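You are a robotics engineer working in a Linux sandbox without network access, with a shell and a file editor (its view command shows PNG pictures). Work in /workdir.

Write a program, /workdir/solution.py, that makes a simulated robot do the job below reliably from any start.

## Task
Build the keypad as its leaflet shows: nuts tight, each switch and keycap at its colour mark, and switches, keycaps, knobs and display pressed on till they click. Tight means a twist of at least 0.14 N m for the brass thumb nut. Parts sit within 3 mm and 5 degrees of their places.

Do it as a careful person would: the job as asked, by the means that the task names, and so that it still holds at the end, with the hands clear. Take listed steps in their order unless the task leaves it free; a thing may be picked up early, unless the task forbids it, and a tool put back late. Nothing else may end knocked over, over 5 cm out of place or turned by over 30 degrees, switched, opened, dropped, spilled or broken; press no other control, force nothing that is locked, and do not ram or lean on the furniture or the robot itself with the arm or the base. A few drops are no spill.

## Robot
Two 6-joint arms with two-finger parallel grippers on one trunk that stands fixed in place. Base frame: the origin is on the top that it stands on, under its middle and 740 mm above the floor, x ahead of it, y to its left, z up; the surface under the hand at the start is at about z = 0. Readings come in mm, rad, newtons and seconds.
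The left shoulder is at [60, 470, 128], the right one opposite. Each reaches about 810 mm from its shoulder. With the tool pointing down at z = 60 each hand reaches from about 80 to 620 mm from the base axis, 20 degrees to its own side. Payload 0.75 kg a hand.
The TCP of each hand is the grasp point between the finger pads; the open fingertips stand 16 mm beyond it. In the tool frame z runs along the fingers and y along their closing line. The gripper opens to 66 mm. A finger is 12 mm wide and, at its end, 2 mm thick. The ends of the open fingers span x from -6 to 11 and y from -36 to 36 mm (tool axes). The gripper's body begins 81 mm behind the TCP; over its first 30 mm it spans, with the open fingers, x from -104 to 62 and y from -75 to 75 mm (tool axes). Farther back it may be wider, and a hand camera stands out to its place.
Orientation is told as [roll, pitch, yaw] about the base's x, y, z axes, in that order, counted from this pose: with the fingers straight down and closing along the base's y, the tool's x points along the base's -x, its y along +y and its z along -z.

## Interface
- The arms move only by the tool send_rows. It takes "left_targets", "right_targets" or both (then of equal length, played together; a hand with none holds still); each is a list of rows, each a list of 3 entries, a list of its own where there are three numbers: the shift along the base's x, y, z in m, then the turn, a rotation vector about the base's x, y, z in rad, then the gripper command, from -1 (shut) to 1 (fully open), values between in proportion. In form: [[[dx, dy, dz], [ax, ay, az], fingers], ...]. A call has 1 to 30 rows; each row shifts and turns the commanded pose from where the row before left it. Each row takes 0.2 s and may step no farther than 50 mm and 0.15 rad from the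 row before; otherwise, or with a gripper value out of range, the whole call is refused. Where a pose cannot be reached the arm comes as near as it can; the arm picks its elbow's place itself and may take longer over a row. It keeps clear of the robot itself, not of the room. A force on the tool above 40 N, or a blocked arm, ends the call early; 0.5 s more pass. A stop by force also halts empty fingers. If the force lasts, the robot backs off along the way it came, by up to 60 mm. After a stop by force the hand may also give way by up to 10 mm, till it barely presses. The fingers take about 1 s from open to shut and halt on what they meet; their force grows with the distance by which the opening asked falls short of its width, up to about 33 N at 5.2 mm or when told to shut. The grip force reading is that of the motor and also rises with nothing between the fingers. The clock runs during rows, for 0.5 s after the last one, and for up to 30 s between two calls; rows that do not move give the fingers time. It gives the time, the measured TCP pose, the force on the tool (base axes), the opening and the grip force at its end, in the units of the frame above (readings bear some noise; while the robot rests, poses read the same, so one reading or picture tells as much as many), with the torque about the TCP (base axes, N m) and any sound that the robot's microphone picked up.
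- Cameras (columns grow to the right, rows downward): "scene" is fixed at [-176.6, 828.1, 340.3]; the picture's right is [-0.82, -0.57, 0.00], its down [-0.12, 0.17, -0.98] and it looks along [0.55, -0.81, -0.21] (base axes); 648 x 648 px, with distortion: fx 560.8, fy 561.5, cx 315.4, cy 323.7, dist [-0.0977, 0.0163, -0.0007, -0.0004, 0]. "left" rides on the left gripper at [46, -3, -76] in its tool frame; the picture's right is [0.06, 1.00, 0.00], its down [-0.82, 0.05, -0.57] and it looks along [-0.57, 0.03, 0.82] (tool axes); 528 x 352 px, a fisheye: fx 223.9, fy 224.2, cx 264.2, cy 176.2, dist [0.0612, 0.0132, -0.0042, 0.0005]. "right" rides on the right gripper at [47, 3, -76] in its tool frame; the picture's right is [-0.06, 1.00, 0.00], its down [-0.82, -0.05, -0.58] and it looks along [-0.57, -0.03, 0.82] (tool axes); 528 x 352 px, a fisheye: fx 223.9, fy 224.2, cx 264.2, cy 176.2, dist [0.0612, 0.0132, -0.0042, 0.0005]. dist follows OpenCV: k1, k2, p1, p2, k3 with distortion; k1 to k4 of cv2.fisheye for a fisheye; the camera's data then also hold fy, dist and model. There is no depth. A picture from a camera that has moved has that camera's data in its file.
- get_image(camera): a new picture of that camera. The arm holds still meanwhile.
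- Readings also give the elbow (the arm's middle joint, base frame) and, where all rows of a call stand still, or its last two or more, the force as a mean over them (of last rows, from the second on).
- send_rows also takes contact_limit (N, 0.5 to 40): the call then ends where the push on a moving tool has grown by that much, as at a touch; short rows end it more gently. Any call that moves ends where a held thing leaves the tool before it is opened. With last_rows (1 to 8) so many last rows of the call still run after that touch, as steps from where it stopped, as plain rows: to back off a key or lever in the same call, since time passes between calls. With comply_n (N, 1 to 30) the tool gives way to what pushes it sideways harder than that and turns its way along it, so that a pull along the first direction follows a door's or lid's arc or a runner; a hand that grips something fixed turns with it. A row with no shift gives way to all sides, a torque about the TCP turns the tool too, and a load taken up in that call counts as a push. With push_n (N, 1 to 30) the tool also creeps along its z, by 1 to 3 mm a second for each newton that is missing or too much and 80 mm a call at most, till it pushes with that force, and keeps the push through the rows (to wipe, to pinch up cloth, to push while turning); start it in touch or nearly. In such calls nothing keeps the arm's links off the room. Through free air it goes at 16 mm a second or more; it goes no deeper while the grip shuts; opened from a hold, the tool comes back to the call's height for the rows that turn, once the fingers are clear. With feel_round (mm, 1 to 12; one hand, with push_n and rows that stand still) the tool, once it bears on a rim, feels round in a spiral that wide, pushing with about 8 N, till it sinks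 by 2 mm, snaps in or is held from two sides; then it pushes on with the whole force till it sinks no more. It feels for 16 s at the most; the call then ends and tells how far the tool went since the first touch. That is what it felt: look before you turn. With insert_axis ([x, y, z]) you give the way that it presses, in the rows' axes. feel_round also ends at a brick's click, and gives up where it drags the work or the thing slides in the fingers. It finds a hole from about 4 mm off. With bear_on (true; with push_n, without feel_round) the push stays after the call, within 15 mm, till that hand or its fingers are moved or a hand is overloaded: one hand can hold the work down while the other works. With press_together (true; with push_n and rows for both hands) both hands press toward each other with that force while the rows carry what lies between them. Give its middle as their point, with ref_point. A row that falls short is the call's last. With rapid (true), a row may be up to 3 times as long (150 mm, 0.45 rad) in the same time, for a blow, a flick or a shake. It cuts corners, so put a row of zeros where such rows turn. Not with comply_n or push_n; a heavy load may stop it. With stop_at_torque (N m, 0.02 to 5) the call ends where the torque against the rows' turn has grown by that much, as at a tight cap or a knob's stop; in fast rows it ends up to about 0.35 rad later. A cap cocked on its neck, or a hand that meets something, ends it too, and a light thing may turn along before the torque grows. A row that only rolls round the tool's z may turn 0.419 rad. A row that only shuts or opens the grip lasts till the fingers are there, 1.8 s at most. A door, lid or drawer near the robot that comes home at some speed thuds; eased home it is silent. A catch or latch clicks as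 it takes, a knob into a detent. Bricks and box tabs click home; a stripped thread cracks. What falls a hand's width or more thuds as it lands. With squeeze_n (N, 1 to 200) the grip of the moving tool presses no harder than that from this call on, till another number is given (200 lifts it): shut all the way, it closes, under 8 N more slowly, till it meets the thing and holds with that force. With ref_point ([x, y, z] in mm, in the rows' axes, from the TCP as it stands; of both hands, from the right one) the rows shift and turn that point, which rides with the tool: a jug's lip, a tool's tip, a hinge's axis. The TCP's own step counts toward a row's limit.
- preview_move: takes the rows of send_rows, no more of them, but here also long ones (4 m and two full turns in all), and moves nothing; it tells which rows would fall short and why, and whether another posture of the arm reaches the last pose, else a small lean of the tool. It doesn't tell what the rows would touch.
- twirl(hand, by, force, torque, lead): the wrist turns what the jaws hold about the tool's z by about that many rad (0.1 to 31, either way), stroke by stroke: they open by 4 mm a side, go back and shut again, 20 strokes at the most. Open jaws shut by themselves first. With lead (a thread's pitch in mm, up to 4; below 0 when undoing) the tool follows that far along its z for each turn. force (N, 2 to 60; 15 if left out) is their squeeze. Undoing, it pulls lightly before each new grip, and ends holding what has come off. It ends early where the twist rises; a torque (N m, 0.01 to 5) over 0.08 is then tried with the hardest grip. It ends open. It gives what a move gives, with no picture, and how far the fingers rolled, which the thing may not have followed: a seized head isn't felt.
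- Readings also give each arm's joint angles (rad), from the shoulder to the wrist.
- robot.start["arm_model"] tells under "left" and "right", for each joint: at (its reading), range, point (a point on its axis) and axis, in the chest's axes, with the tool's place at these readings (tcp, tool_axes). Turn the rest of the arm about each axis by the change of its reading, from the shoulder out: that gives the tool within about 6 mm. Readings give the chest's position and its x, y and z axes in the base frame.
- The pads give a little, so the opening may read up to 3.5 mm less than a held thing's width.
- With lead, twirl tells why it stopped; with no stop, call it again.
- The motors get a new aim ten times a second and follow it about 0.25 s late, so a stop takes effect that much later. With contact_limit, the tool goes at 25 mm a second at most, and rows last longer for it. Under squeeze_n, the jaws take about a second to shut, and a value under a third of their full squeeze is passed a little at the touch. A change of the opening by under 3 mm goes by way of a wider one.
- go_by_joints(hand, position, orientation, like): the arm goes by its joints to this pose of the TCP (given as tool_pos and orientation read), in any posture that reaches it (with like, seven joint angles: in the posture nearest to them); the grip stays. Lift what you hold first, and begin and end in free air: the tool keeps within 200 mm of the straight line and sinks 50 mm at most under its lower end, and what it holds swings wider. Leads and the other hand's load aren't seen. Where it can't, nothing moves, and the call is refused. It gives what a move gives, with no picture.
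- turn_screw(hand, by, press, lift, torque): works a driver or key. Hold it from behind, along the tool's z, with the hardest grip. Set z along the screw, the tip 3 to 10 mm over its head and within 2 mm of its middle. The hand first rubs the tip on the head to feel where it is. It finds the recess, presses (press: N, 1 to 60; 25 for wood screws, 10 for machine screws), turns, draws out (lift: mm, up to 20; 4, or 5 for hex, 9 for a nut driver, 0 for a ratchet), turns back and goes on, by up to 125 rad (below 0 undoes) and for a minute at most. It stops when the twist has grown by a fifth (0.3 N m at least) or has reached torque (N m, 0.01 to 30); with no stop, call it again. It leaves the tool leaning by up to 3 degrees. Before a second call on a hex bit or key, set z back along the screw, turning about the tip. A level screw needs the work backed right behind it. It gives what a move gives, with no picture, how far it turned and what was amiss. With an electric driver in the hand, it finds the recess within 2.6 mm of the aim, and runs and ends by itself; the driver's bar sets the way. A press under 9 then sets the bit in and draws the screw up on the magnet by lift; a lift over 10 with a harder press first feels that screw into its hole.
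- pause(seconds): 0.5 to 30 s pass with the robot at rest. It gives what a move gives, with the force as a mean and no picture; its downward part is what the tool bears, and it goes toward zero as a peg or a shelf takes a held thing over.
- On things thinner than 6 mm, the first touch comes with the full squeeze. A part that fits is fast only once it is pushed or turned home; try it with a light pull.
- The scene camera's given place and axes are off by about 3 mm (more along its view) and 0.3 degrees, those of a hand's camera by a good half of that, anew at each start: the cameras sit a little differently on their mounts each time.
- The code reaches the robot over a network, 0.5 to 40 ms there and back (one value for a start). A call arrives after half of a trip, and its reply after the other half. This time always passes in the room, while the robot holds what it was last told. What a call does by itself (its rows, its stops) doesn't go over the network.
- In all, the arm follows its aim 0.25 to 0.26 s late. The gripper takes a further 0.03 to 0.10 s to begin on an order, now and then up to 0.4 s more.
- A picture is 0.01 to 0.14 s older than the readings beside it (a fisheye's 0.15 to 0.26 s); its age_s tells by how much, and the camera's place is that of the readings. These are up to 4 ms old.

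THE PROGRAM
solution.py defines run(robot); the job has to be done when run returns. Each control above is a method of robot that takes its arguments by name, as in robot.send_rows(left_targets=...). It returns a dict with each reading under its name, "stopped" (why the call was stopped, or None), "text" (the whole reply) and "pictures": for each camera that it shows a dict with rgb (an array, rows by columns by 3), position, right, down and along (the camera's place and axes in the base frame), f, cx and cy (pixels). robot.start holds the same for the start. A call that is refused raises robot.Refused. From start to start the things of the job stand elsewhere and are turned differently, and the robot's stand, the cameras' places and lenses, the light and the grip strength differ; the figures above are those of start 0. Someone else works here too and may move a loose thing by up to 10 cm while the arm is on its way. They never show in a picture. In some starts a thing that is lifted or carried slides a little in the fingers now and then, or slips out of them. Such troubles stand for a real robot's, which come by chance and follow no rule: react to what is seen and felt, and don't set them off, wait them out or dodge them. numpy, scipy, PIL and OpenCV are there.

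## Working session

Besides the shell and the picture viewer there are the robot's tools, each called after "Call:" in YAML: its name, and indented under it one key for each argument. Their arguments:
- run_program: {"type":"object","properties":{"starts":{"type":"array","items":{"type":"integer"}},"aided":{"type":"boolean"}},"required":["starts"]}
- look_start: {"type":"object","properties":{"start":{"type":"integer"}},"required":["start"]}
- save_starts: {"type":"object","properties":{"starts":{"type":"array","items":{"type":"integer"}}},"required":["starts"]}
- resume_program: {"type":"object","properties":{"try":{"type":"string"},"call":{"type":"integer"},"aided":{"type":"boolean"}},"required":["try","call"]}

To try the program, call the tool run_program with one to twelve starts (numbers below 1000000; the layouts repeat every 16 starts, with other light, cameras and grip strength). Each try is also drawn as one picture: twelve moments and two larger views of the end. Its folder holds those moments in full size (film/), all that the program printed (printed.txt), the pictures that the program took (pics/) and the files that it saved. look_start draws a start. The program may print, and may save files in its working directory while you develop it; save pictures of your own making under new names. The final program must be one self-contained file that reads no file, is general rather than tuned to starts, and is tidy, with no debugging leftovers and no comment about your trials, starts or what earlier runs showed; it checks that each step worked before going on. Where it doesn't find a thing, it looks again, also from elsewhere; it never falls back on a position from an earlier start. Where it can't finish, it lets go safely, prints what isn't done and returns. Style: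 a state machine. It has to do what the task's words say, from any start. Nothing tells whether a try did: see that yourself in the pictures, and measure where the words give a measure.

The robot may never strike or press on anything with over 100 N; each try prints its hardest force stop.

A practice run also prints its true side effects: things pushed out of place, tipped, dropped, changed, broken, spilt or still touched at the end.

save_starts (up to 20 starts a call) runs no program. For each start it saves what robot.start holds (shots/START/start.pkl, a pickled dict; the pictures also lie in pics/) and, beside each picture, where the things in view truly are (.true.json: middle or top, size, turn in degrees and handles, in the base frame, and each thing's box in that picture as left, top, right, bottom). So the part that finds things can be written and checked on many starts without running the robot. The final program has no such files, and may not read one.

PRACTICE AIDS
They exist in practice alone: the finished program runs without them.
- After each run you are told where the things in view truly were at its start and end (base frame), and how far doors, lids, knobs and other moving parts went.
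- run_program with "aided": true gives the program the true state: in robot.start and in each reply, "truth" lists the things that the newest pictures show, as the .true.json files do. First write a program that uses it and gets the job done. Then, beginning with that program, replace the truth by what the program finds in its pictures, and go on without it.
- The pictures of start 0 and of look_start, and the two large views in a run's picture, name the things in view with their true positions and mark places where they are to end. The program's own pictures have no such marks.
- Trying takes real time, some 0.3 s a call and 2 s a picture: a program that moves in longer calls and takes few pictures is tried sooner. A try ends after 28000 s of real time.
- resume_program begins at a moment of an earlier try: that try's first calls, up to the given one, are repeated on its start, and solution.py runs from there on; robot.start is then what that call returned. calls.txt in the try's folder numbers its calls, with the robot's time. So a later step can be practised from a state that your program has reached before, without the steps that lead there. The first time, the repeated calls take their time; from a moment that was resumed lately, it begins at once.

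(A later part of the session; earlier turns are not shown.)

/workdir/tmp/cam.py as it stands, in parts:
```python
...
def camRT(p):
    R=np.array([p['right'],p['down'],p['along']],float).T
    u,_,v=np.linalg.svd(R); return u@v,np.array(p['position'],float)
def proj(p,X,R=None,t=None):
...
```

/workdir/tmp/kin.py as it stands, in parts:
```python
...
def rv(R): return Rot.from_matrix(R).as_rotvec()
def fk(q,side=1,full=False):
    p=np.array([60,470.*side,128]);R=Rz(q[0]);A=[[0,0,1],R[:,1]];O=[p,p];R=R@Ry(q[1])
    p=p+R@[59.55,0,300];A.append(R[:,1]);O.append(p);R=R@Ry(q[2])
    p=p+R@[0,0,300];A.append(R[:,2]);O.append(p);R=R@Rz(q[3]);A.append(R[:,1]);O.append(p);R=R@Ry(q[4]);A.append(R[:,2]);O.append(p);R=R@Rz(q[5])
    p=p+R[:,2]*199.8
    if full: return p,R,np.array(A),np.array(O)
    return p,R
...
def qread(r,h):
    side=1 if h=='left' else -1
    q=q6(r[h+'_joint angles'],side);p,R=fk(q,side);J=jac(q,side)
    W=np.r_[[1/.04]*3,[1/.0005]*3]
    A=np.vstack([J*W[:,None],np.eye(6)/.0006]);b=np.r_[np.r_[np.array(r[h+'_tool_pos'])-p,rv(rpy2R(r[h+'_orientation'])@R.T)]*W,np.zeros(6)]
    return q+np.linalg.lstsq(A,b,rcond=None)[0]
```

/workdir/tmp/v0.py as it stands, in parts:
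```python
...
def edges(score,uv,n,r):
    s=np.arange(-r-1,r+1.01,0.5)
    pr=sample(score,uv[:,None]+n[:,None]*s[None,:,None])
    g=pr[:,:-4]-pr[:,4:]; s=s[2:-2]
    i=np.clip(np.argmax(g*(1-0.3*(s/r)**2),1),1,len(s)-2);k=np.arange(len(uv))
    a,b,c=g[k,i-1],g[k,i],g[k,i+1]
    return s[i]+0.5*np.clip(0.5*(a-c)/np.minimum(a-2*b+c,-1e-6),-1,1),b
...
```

View /workdir/tmp/a.png

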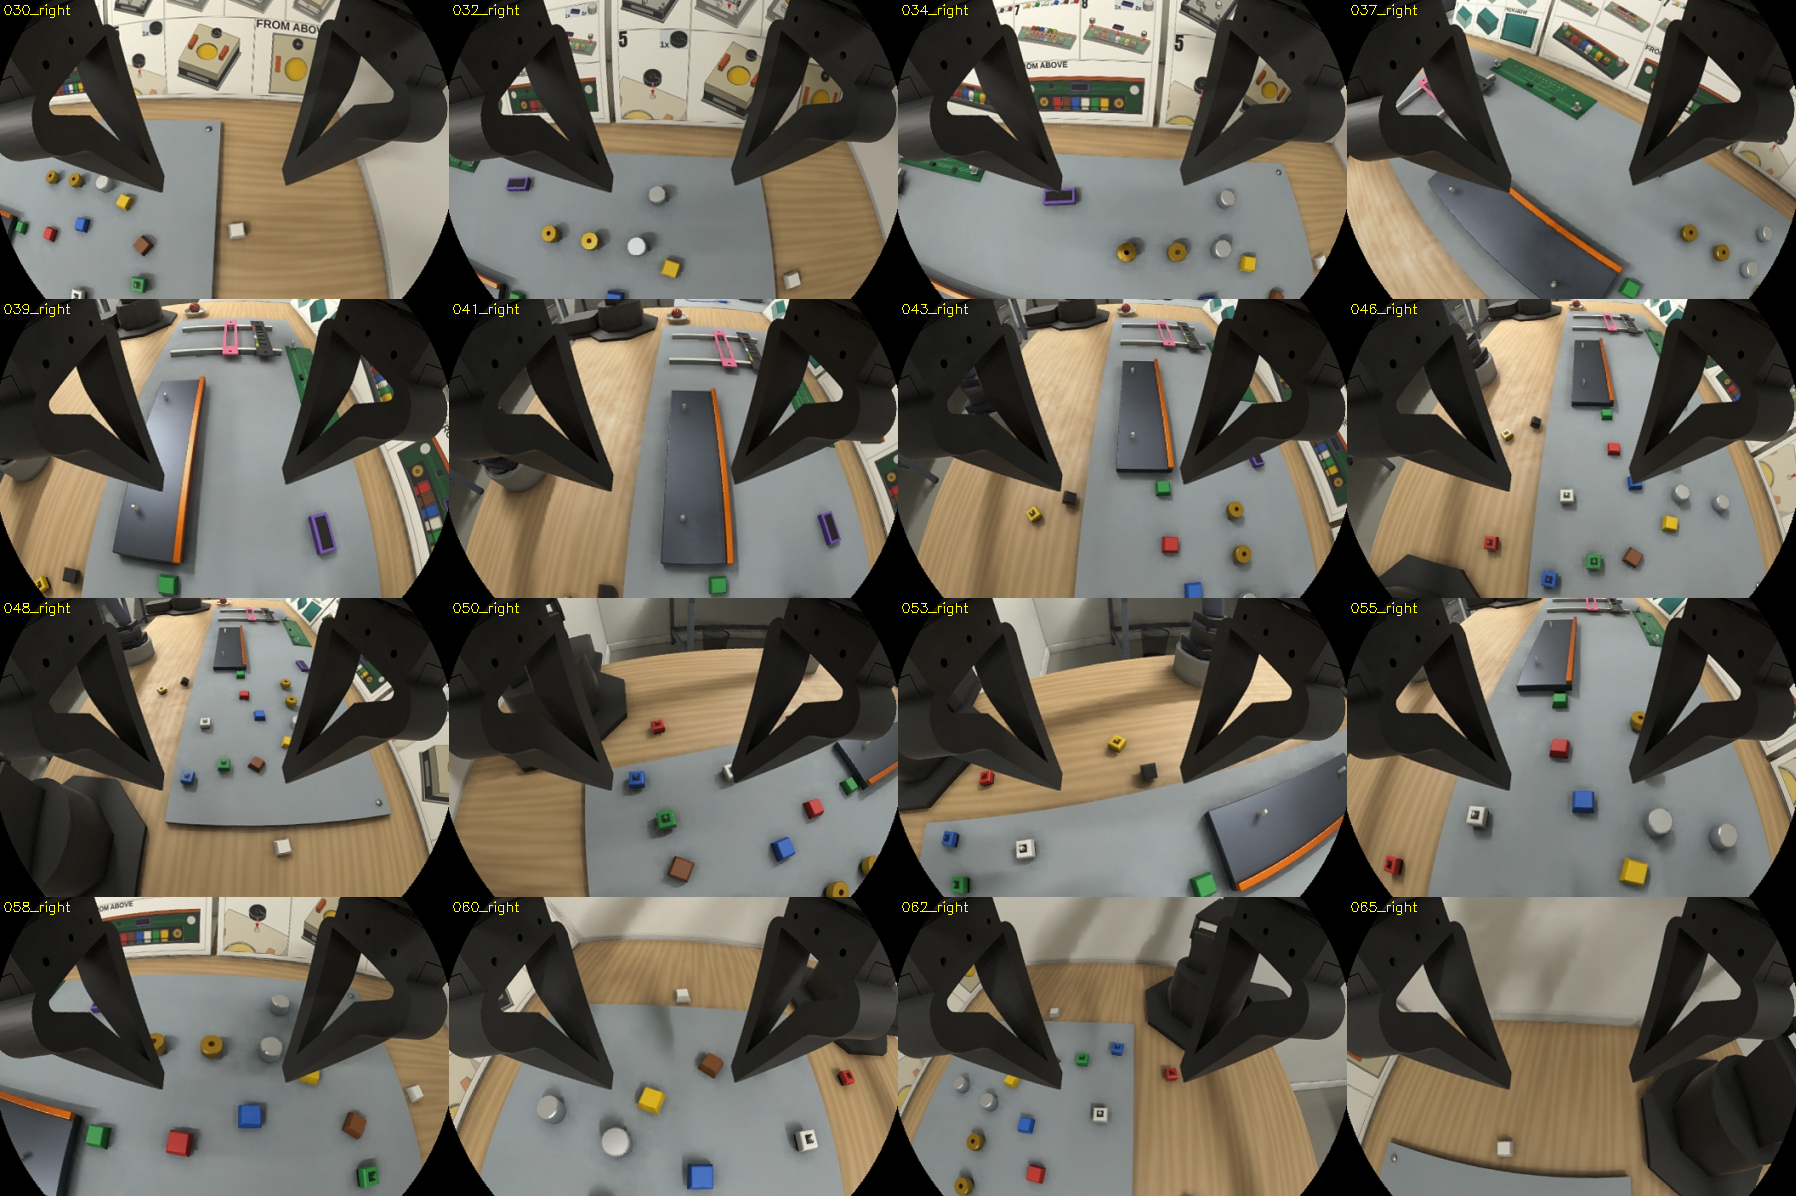

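```bash
cd /workdir/tmp; cat > f0.py <<'EOF'
import pickle,cv2,numpy as np
from cam import *
from kin import *
D=pickle.load(open('../runs/011_start0/data.pkl','rb'))['data']
ims=[]
for d in [D[-7]]+D[-3:]:
    print(d['r']['right_opening'],d['r']['right_finger_force'])
    im=d['pic']['rgb'][60:352,110:420,::-1].astype(float)
    im=(255*(im/255)**0.55).astype(np.uint8)
    im=cv2.resize(im,None,fx=2.5,fy=2.5,interpolation=cv2.INTER_CUBIC)
    for x in range(120,420,20): cv2.putText(im,str(x),(int((x-110+.5)*2.5)-8,10),0,.3,(0,0,255),1);cv2.line(im,(int((x-110+.5)*2.5),12),(int((x-110+.5)*2.5),18),(0,0,255),1)
    for y in range(80,352,20): cv2.putText(im,str(y),(0,int((y-60+.5)*2.5)+3),0,.3,(0,0,255),1);cv2.line(im,(20,int((y-60+.5)*2.5)),(26,int((y-60+.5)*2.5)),(0,0,255),1)
    ims.append(im)
cv2.imwrite('a.png',np.vstack([np.hstack(ims[:2]),np.hstack(ims[2:])]))
EOF
python3 f0.py
```

```text
66.0 0.1
42.7 0.1
20.0 0.0
0.0 25.8
```

View /workdir/tmp/a.png

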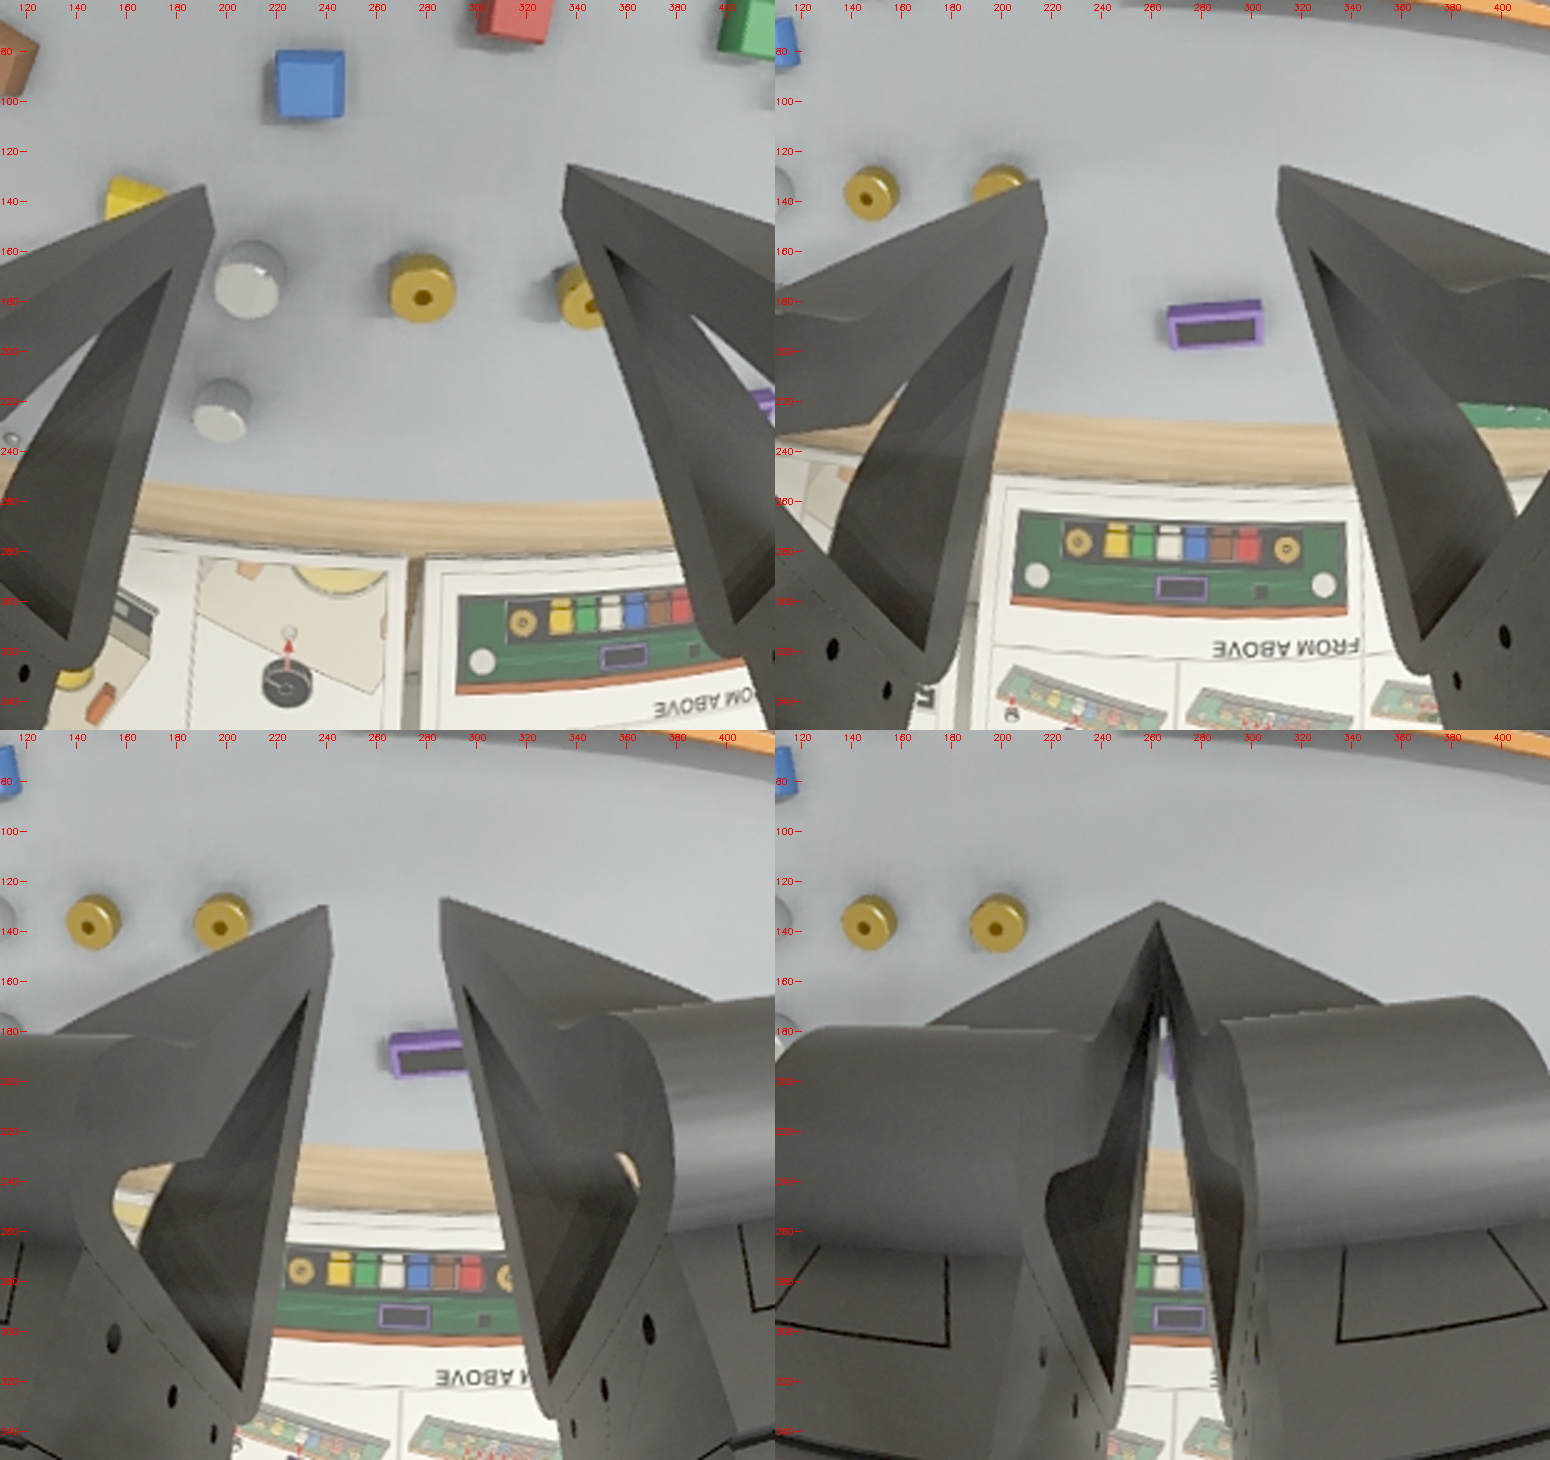

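```bash
cd /workdir/tmp; cat > f1.py <<'EOF'
import pickle,cv2,numpy as np,glob
from cam import *
from kin import *
from v0 import sample
def load(st):
    f=glob.glob(f'../runs/01[12]_start{st}/data.pkl')[0];return pickle.load(open(f,'rb'))
def mount(DD,h):
    C=[]
    for d in DD:
        if d['h']!=h: continue
        R,t=camRT(d['pic']);q=qread(d['r'],h);p,T=fk(q,1 if h=='left' else -1);C.append(np.r_[T.T@(t-p),rv(T.T@R)])
    C=np.array(C);return np.median(C,0),C.std(0)
if __name__=='__main__':
    V=[]
    for st in range(16):
        DD=load(st)['data']
        for h in('right','left'):
            m,s=mount(DD,h);print(st,h,m[:3],np.degrees(m[3:]),s[:3],np.degrees(s[3:]),DD[0 if h=='left' else -1]['pic']['f'])
            ds=[d for d in DD if d['h']==h]
            op=[d for d in ds if d['r'][h+'_opening']>60]
            g=np.percentile([d['pic']['rgb'].astype(np.float32).max(2) for d in op],60,axis=0).astype(np.float32)
            V.append((st,h,m,{k:v for k,v in op[0]['pic'].items() if k!='rgb'},g,np.mean([d['r'][h+'_opening'] for d in op])))
            for d in ds:
                if 10<d['r'][h+'_opening']<60: V.append((st,h,m,{k:v for k,v in d['pic'].items() if k!='rgb'},d['pic']['rgb'].astype(np.float32).max(2),d['r'][h+'_opening']))
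    pickle.dump(V,open('fing.pkl','wb'));print([round(v[5],1) for v in V])
EOF
python3 f1.py
```

```text
0 right [ 46.6    2.78 -76.25] [-26.89 -28.58  90.18] [0.2  0.19 0.11] [0.06 0.04 0.03] 223.9
0 left [ 46.39  -2.55 -76.44] [-28.14 -26.45  83.58] [0.25 0.19 0.18] [0.04 0.06 0.03] 223.9
1 right [ 46.5    2.67 -76.22] [-26.92 -28.58  90.19] [0.2  0.27 0.15] [0.06 0.05 0.04] 223.9
1 left [ 46.37  -2.59 -76.38] [-28.14 -26.45  83.58] [0.28 0.27 0.18] [0.05 0.06 0.03] 223.9
2 right [ 46.36   2.64 -76.3 ] [-26.85 -28.53  90.26] [0.31 0.26 0.18] [0.06 0.05 0.03] 223.9
2 left [ 46.73  -2.77 -76.49] [-28.04 -26.46  83.63] [0.25 0.35 0.22] [0.05 0.06 0.03] 223.9
3 right [ 46.43   3.01 -76.39] [-26.91 -28.54  90.18] [0.28 0.25 0.17] [0.04 0.04 0.03] 223.9
3 left [ 46.4   -3.08 -76.66] [-28.11 -26.42  83.58] [0.26 0.27 0.21] [0.05 0.04 0.02] 223.9
4 right [ 46.37   2.71 -76.26] [-26.87 -28.56  90.29] [0.18 0.27 0.12] [0.05 0.04 0.02] 223.9
4 left [ 46.59  -2.7  -76.46] [-28.07 -26.5   83.68] [0.19 0.33 0.14] [0.04 0.03 0.03] 223.9
5 right [ 46.48   2.96 -76.3 ] [-26.91 -28.54  90.23] [0.19 0.2  0.16] [0.05 0.05 0.04] 223.9
5 left [ 46.27  -2.99 -76.44] [-28.08 -26.42  83.61] [0.24 0.24 0.16] [0.05 0.06 0.03] 223.9
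6 right [ 46.34   2.69 -76.32] [-26.85 -28.57  90.27] [0.26 0.22 0.16] [0.03 0.04 0.03] 223.9
6 left [ 46.69  -2.7  -76.5 ] [-28.05 -26.48  83.65] [0.24 0.4  0.11] [0.03 0.02 0.03] 223.9
7 right [ 46.41   2.56 -76.26] [-26.91 -28.57  90.23] [0.38 0.25 0.16] [0.05 0.04 0.03] 223.9
7 left [ 46.64  -2.57 -76.56] [-28.12 -26.44  83.6 ] [0.31 0.41 0.15] [0.03 0.03 0.04] 223.9
8 right [ 46.44   2.96 -76.17] [-26.89 -28.56  90.16] [0.22 0.27 0.15] [0.07 0.06 0.03] 223.9
8 left [ 46.4   -2.88 -76.5 ] [-28.13 -26.47  83.56] [0.18 0.26 0.16] [0.05 0.05 0.04] 223.9
9 right [ 46.41   2.86 -76.37] [-26.87 -28.52  90.22] [0.21 0.21 0.12] [0.04 0.04 0.03] 223.9
9 left [ 46.67  -2.99 -76.52] [-28.09 -26.45  83.61] [0.34 0.23 0.2 ] [0.03 0.03 0.03] 223.9
10 right [ 46.47   2.63 -76.35] [-26.86 -28.58  90.22] [0.31 0.24 0.18] [0.05 0.05 0.03] 223.9
10 left [ 46.37  -2.59 -76.61] [-28.1  -26.49  83.59] [0.35 0.25 0.14] [0.04 0.03 0.04] 223.9
11 right [ 46.53   2.88 -76.25] [-26.88 -28.51  90.18] [0.25 0.18 0.12] [0.04 0.04 0.03] 223.9
11 left [ 46.32  -2.9  -76.4 ] [-28.08 -26.43  83.56] [0.12 0.22 0.12] [0.04 0.05 0.04] 223.9
12 right [ 46.32   2.97 -76.27] [-26.91 -28.54  90.21] [0.26 0.3  0.14] [0.03 0.03 0.03] 223.9
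12 left [ 46.42  -2.98 -76.31] [-28.11 -26.41  83.59] [0.23 0.21 0.13] [0.05 0.03 0.03] 223.9
13 right [ 46.3    2.74 -76.19] [-26.96 -28.51  90.24] [0.22 0.24 0.16] [0.08 0.07 0.04] 223.9
13 left [ 46.56  -2.93 -76.44] [-28.11 -26.39  83.65] [0.3  0.23 0.14] [0.09 0.07 0.03] 223.9
14 right [ 46.31   2.63 -76.27] [-26.88 -28.56  90.27] [0.23 0.25 0.12] [0.03 0.02 0.03] 223.9
14 left [ 46.68  -2.61 -76.48] [-28.09 -26.44  83.65] [0.23 0.34 0.13] [0.03 0.03 0.02] 223.9
15 right [ 46.42   2.84 -76.31] [-26.89 -28.59  90.2 ] [0.23 0.27 0.16] [0.04 0.04 0.03] 223.9
15 left [ 46.56  -3.06 -76.59] [-28.13 -26.46  83.59] [0.25 0.24 0.11] [0.03 0.03 0.03] 223.9
[np.float64(66.0), 42.7, 20.0, np.float64(65.7), np.float64(65.9), 42.9, 20.4, np.float64(65.8), np.float64(66.1), 42.9, 19.9, np.float64(66.0), np.float64(66.0), 43.1, 20.2, np.float64(65.9), np.float64(66.0), 42.7, 20.0, np.float64(65.9), np.float64(65.8), 43.1, 19.9, np.float64(65.8), np.float64(66.2), 42.8, 20.3, np.float64(66.1), np.float64(66.2), 42.8, 19.8, np.float64(65.8), np.float64(65.9), 43.0, 20.0, np.float64(65.9), np.float64(66.0), 42.7, 20.1, np.float64(66.2), np.float64(66.2), 43.0, 19.8, np.float64(66.2), np.float64(65.9), 43.2, 19.7, np.float64(66.1), np.float64(65.9), 43.3, 20.1, np.float64(66.1), np.float64(66.1), 42.8, 20.1, np.float64(65.9), np.float64(66.3), 43.2, 19.9, np.float64(66.0), np.float64(66.1), 43.1, 20.3, np.float64(65.9)]
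```

```bash
cd /workdir/tmp; cat > f2.py <<'EOF'
import pickle,cv2,numpy as np
from cam import *
from kin import *
from v0 import sample
V=pickle.load(open('fing.pkl','rb'))
M={'right':np.r_[46.42,2.8,-76.28,np.radians([-26.89,-28.56,90.22])],'left':np.r_[46.5,-2.8,-76.48,np.radians([-28.1,-26.45,83.61])]}
def pj(p,h,P,d=np.zeros(6)):
    return proj(p,P,Rot.from_rotvec(d[3:]).as_matrix()@Rot.from_rotvec(M[h][3:]).as_matrix(),M[h][:3]+d[:3])
px=lambda X,Y:(110+(X%775)/2.5-.5,60+(Y%730)/2.5-.5)
p=V[0][3]
obs={'A':[(66,-1,204,185),(66,1,568,164),(42.9,-1,1039,180),(42.9,1,1281,166),(19.8,-1,327,906),(19.8,1,442,898),(0,1,1158,901)],
'B':[(66,-1,215,230),(66,1,562,212),(42.9,-1,1048,228),(42.9,1,1277,214),(19.8,-1,333,955),(19.8,1,440,945)],
'C':[(66,-1,110,635),(66,1,700,625),(42.9,-1,955,650),(42.9,1,1395,640),(19.8,-1,268,1395),(19.8,1,525,1388),(0,-1,1122,1400),(0,1,1222,1398)],
'hole':[(66,-1,170,270),(66,1,607,248),(42.9,-1,1013,265),(42.9,1,1310,250),(19.8,-1,309,990),(19.8,1,463,986)],
'K':[(19.8,1,635,1018),(0,1,1480,996),(0,-1,830,1028)]}
for k,o in obs.items():
    s=least_squares(lambda x:np.concatenate([pj(p,'right',np.array([x[0],sg*(op/2+x[1])+x[3],x[2]]))[0]-px(X,Y) for op,sg,X,Y in o]),[0,0,0,0]);print(k,s.x,np.abs(s.fun).max())
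def line(x,o):
    r=[]
    for op,sg,X,Y in o:
        P=np.array([5,0.5,16])+np.linspace(0,1.2,200)[:,None]*(np.array([x[0],x[1],-10])-[5,.5,16]);P[:,1]=sg*(op/2+P[:,1])
        r.append(np.linalg.norm(pj(p,'right',P)-px(X,Y),axis=1).min())
    return r
s=least_squares(line,[10,15],args=([(66,-1,0,270),(66,1,774,228),(42.9,-1,776,290),(42.9,1,1549,255),(19.8,-1,55,1033),(19.8,1,708,1000),(0,-1,928,1024),(0,1,1383,1003)],),diff_step=.01);print(s.x,s.fun)
EOF
python3 f2.py
```

```text
A [ 7.87  0.1  15.39 -0.02] 0.6015543200642242
B [-2.04  0.08 15.89 -0.14] 0.8874493385130506
C [-25.15   6.12 -53.08  -0.23] 4.045450130777283
hole [ 1.51  1.91 -3.21 -0.1 ] 0.9121501564081598
K [-779115.17  826009.26 1126493.18 -140306.1 ] 14.0585266228818
[ 4.7  32.62] [4.94 4.25 5.11 2.21 1.19 2.7  4.63 7.81]
```

```bash
cd /workdir/tmp; cat > f3.py <<'EOF'
import pickle,cv2,numpy as np
from cam import *
from kin import *
from v0 import sample,edges
V=pickle.load(open('fing.pkl','rb'))
M={'right':np.r_[46.42,2.8,-76.28,np.radians([-26.89,-28.56,90.22])],'left':np.r_[46.5,-2.8,-76.48,np.radians([-28.1,-26.45,83.61])]}
def pj(p,h,P,d=np.zeros(6)):
    return proj(p,P,Rot.from_rotvec(d[3:]).as_matrix()@Rot.from_rotvec(M[h][3:]).as_matrix(),M[h][:3]+d[:3])
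def pts(x,op):
    A=np.array([x[0],0,x[1]]);B=np.array([x[2],0,x[1]]);P0=np.array([x[3],x[4],-10]);A2=A+[0,x[7],0];C=np.array([x[5],x[6],-45])
    P=[];T=[]
    for a,b,s in((P0,A2,np.linspace(.3,.93,14)),(A,B,np.linspace(.25,.75,5)),(B,C,np.linspace(.06,.9,14))):
        P.append(a+s[:,None]*(b-a));T.append(np.tile((b-a)/np.linalg.norm(b-a),(len(s),1)))
    P=np.vstack(P)+[0,op/2,0];T=np.vstack(T)
    return np.vstack([P,P*[1,-1,1]]),np.vstack([T,-T*[1,-1,1]])
x=np.array([7.9,15.6,-2,9,33,-22,5,1]);keys=sorted({v[:2] for v in V});D={k:np.zeros(6) for k in keys}
for r in (12,8,5,3,2,2):
    O=[]
    for st,h,m,p,g,op in V:
        op=66 if op>60 else 42.9 if op>40 else 19.9
        P,T=pts(x,op);uv=pj(p,h,P,D[st,h]);d=pj(p,h,P+T*.1,D[st,h])-uv;d/=np.linalg.norm(d,axis=1)[:,None];n=np.c_[d[:,1],-d[:,0]]
        o,gr=edges(-g,uv,n,r);O.append((st,h,p,op,uv+n*o[:,None],n,gr>20))
    def res(x,k,d): return np.concatenate([((pj(p,h,pts(x,op)[0],d)-U)*n).sum(1)[ok] for st,h,p,op,U,n,ok in O if (st,h)==k]+[d/np.r_[[1.7]*3,[.003]*3]*1])
    for it in range(3):
        H=np.zeros((8,8));g=np.zeros(8);S={}
        for k in keys:
            r0=res(x,k,D[k]);w=1/(1+(r0/.5)**2);w[-6:]=1
            A=np.array([(res(x,k,D[k]+e*1e-4)-r0)/1e-4 for e in np.eye(6)]).T;B=np.array([(res(x+e*1e-4,k,D[k])-r0)/1e-4 for e in np.eye(8)]).T
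            G=np.linalg.solve(A.T@(A*w[:,None]),(A*w[:,None]).T);Bp=B-A@G@B;H+=Bp.T@(Bp*w[:,None]);g+=Bp.T@(w*r0);S[k]=(G,B,r0)
        dx=-np.linalg.solve(H,g);x=x+dx
        for k in keys: G,B,r0=S[k];D[k]=D[k]-G@(r0+B@dx)
    print(r,x,np.median(np.abs(np.concatenate([s[2] for s in S.values()]))),np.mean([o[-1].mean() for o in O]))
for k in keys: print(k,D[k][:3],np.degrees(D[k][3:]),np.abs(S[k][2]).mean().round(2))
pickle.dump(D,open('mounts.pkl','wb'))
EOF
python3 f3.py
```

```text
12 [ -0.31  24.87   2.27  22.56 -20.44 -27.33   5.58  36.45] 0.9447319829055868 0.0606060606060606
8 [ -6.44  16.1   -2.48  30.28 -57.98 -26.91   5.36  66.61] 0.4173542052935868 0.5272253787878789
5 [ -37.03   11.11   -7.76   61.14 -195.56  -25.38    5.18  210.69] 0.64077021628546 0.43797348484848486
3 [  -8.04   10.87   -7.28   54.31 -158.67  -26.75    5.62   85.2 ] 1.2373546686071037 0.15364583333333331
2 [   1.2     6.11   -6.75   55.15 -164.87  -26.63    5.47   48.47] 0.5854359173257178 0.1131628787878788
2 [  3.71   6.19  -3.96  36.97 -69.03 -28.07   5.8   30.46] 0.7301126483766349 0.10819128787878787
(0, 'left') [ 0.23 -1.57  0.1 ] [0.01 0.   0.02] 0.84
(0, 'right') [ 1.13 -0.62 -0.2 ] [ 0.01  0.01 -0.01] 1.02
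(1, 'left') [-0.21 -1.    0.07] [ 0.01 -0.    0.03] 0.72
(1, 'right') [ 0.16 -0.29  0.14] [-0.    0.01  0.01] 1.01
(2, 'left') [1.06 0.25 0.36] [-0.    0.02 -0.01] 0.41
(2, 'right') [ 0.57 -0.21  0.13] [0.   0.01 0.01] 0.98
(3, 'left') [-2.07  0.16 -0.63] [-0.   -0.03 -0.  ] 1.36
(3, 'right') [-0.28 -0.19  0.01] [ 0.   -0.    0.02] 0.9
(4, 'left') [1.21 0.59 0.4 ] [-0.    0.02 -0.02] 0.58
(4, 'right') [-0.09  1.33 -0.03] [-0.01 -0.   -0.02] 0.83
(5, 'left') [-2.08  0.24 -0.61] [-0.   -0.03 -0.01] 1.95
(5, 'right') [ 0.17  0.38 -0.28] [ 0.   -0.   -0.01] 0.99
(6, 'left') [-0.15 -0.33  0.11] [0. 0. 0.] 0.87
(6, 'right') [0.54 0.55 0.31] [-0.    0.01 -0.02] 1.16
(7, 'left') [-0.64 -0.43 -0.18] [ 0.   -0.01  0.02] 0.9
(7, 'right') [-2.6  -0.84 -0.38] [ 0.   -0.03 -0.  ] 1.34
(8, 'left') [0.63 1.08 0.2 ] [-0.01  0.01 -0.04] 0.91
(8, 'right') [-0.73  0.73 -0.06] [-0.01 -0.01 -0.01] 1.16
(9, 'left') [-0.85  0.03 -0.15] [ 0.   -0.01 -0.01] 0.85
(9, 'right') [ 0.45 -1.62  0.73] [0.01 0.02 0.04] 0.88
(10, 'left') [-0.06  0.8  -0.04] [-0.   -0.   -0.03] 0.64
(10, 'right') [2.16 0.14 0.79] [-0.    0.03  0.01] 0.83
(11, 'left') [-1.47  0.33 -0.46] [-0.   -0.02 -0.01] 1.16
(11, 'right') [-0.82  2.   -0.61] [-0.02 -0.03 -0.02] 1.28
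(12, 'left') [-0.51  0.37 -0.17] [-0.   -0.01 -0.01] 0.69
(12, 'right') [ 1.19 -1.2   0.18] [ 0.01  0.01 -0.  ] 0.9
(13, 'left') [ 1.46 -0.26  0.52] [0.   0.02 0.01] 0.59
(13, 'right') [-0.31  0.11  0.09] [-0. -0. -0.] 1.0
(14, 'left') [0.57 0.72 0.17] [-0.    0.01 -0.03] 0.71
(14, 'right') [ 1.48 -0.66 -0.86] [-0.05  0.    0.08] 0.79
(15, 'left') [-1.15 -0.32 -0.35] [ 0.   -0.02  0.01] 1.03
(15, 'right') [1.01 0.05 0.97] [0.   0.03 0.01] 0.9
```

```bash
cd /workdir/tmp; sed -i 's/n=np.c_\[d\[:,1\],-d\[:,0\]\]/n=np.c_[-d[:,1],d[:,0]]/; s/for r in (12,8,5,3,2,2)/for r in (12,12,8,5,3,2,2)/' f3.py; python3 f3.py
```

```text
12 [  8.83  16.32  -1.36  18.95  -8.45 -23.84   6.3    0.04] 0.1492097963563173 0.9829545454545454
12 [  8.42  16.16  -1.36  18.69  -7.27 -23.85   6.32   0.91] 0.12378366654157825 0.7547348484848485
8 [  8.45  16.16  -1.35  18.57  -5.96 -23.86   6.33   1.43] 0.11419258084854342 0.7895359848484849
5 [  8.47  16.16  -1.35  18.22  -4.17 -23.82   6.31   1.68] 0.11763126615212052 0.793560606060606
3 [  8.46  16.17  -1.35  17.76  -2.21 -23.8    6.31   1.8 ] 0.12120701559254066 0.8328598484848485
2 [  8.47  16.16  -1.35  17.28  -0.14 -23.77   6.29   1.87] 0.1247625358379978 0.8901515151515151
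2 [  8.44  16.16  -1.35  16.72   2.18 -23.75   6.28   1.94] 0.1299376097899254 0.9469696969696969
(0, 'left') [-0.15 -0.91  1.16] [-0.05  0.01 -0.04] 0.2
(0, 'right') [ 1.01  0.34 -0.09] [ 0.11 -0.02  0.01] 0.19
(1, 'left') [ 0.77 -1.99 -2.55] [-0.03 -0.03 -0.03] 0.22
(1, 'right') [ 0.83  0.03 -1.2 ] [-0.04 -0.01  0.1 ] 0.16
(2, 'left') [ 2.12 -0.1  -2.27] [-0.01 -0.01 -0.09] 0.21
(2, 'right') [ 1.06 -0.   -1.52] [-0.04  0.05  0.02] 0.16
(3, 'left') [-2.97  0.08  2.14] [-0.07 -0.03 -0.05] 0.25
(3, 'right') [-0.12 -0.61 -0.2 ] [ 0.07 -0.02  0.01] 0.16
(4, 'left') [ 1.68  1.29 -0.69] [-0.12  0.02 -0.03] 0.23
(4, 'right') [-0.03  2.16  0.31] [ 0.07 -0.    0.04] 0.16
(5, 'left') [-3.45  2.72  1.74] [-0.01 -0.02 -0.19] 0.27
(5, 'right') [ 0.86  0.45 -2.72] [-0.03 -0.01  0.02] 0.15
(6, 'left') [ 0.89 -0.6  -2.87] [-0.07 -0.03 -0.04] 0.25
(6, 'right') [ 0.52  1.18 -0.46] [0.03 0.   0.11] 0.2
(7, 'left') [-0.88 -1.52  0.8 ] [-0.    0.01 -0.08] 0.21
(7, 'right') [-3.06  0.03  0.91] [-0.   -0.04  0.12] 0.2
(8, 'left') [0.54 1.68 0.43] [-0.11  0.   -0.04] 0.19
(8, 'right') [-1.19  0.56  1.38] [-0.01  0.03  0.02] 0.18
(9, 'left') [-1.37  0.43  1.65] [-0.06  0.01 -0.07] 0.22
(9, 'right') [ 0.43 -1.77  0.78] [0.07 0.04 0.07] 0.2
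(10, 'left') [ 0.52  1.57 -1.53] [-0.02 -0.03 -0.09] 0.16
(10, 'right') [ 2.43  0.3  -0.36] [0.04 0.01 0.  ] 0.16
(11, 'left') [-2.35  0.66  2.41] [-0.03  0.01 -0.05] 0.18
(11, 'right') [-1.53  0.99  1.19] [ 0.03 -0.04 -0.1 ] 0.16
(12, 'left') [-0.82  0.78  1.04] [-0.07 -0.01 -0.04] 0.16
(12, 'right') [ 0.95 -0.5   0.49] [0.15 0.05 0.02] 0.18
(13, 'left') [ 1.89 -0.86  0.  ] [-0.06  0.02  0.02] 0.17
(13, 'right') [ 0.04  0.45 -0.89] [ 0.06 -0.03 -0.03] 0.16
(14, 'left') [0.39 1.42 0.44] [-0.09 -0.01 -0.02] 0.16
(14, 'right') [ 2.19 -1.17 -3.3 ] [0.03 0.04 0.07] 0.19
(15, 'left') [-1.54 -0.89  1.05] [-0.04 -0.02 -0.04] 0.18
(15, 'right') [ 0.34 -0.28  2.75] [0.07 0.06 0.04] 0.18
```

```bash
cd /workdir/tmp; sed -i 's/x=np.array(\[7.9,15.6,-2,9,33,-22,5,1\])/x=np.array([8.44,16.16,-1.35,14,13,-23.75,6.28,1.5])/; s/for r in (12,12,8,5,3,2,2)/for r in (12,12,8,5,3,2,2,2,2,2,2)/' f3.py; python3 f3.py | head -19
```

```text
12 [  8.4   16.18  -1.35  13.68  13.48 -23.85   6.32   2.19] 0.12440567653488419 0.9822443181818181
12 [  8.46  16.17  -1.35  13.67  13.45 -23.8    6.31   2.01] 0.10486785480900862 0.9822443181818181
8 [  8.46  16.16  -1.35  13.67  13.45 -23.81   6.31   2.01] 0.10198118135332485 0.9779829545454546
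5 [  8.46  16.17  -1.35  13.67  13.43 -23.81   6.31   2.01] 0.10137071866577087 0.9730113636363636
3 [  8.46  16.16  -1.35  13.67  13.43 -23.81   6.31   2.01] 0.10042860739371809 0.9713541666666667
2 [  8.46  16.17  -1.35  13.67  13.44 -23.81   6.31   2.01] 0.10038783718954226 0.970407196969697
2 [  8.46  16.16  -1.34  13.67  13.43 -23.82   6.31   2.  ] 0.10039390200350075 0.970407196969697
2 [  8.46  16.16  -1.35  13.67  13.43 -23.81   6.31   2.01] 0.1010283639934367 0.9701704545454546
2 [  8.46  16.17  -1.35  13.68  13.42 -23.81   6.31   2.  ] 0.10009952623893235 0.970407196969697
2 [  8.46  16.16  -1.35  13.67  13.43 -23.81   6.31   2.01] 0.10092058831827055 0.9701704545454546
2 [  8.46  16.16  -1.35  13.67  13.44 -23.81   6.31   2.  ] 0.1002347396749172 0.9701704545454546
(0, 'left') [-0.17 -0.9   1.12] [-0.06  0.02 -0.01] 0.16
(0, 'right') [ 1.04  0.38 -0.01] [ 0.11 -0.02  0.03] 0.16
(1, 'left') [ 0.78 -1.97 -2.57] [-0.04 -0.04 -0.  ] 0.19
(1, 'right') [ 0.81  0.05 -1.2 ] [-0.04 -0.01  0.12] 0.16
(2, 'left') [ 2.14 -0.11 -2.26] [-0.02 -0.02 -0.08] 0.18
(2, 'right') [ 1.07  0.01 -1.5 ] [-0.05  0.05  0.04] 0.14
(3, 'left') [-3.03  0.07  2.05] [-0.07 -0.02 -0.05] 0.21
(3, 'right') [-0.11 -0.56 -0.21] [ 0.07 -0.01  0.05] 0.14
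```

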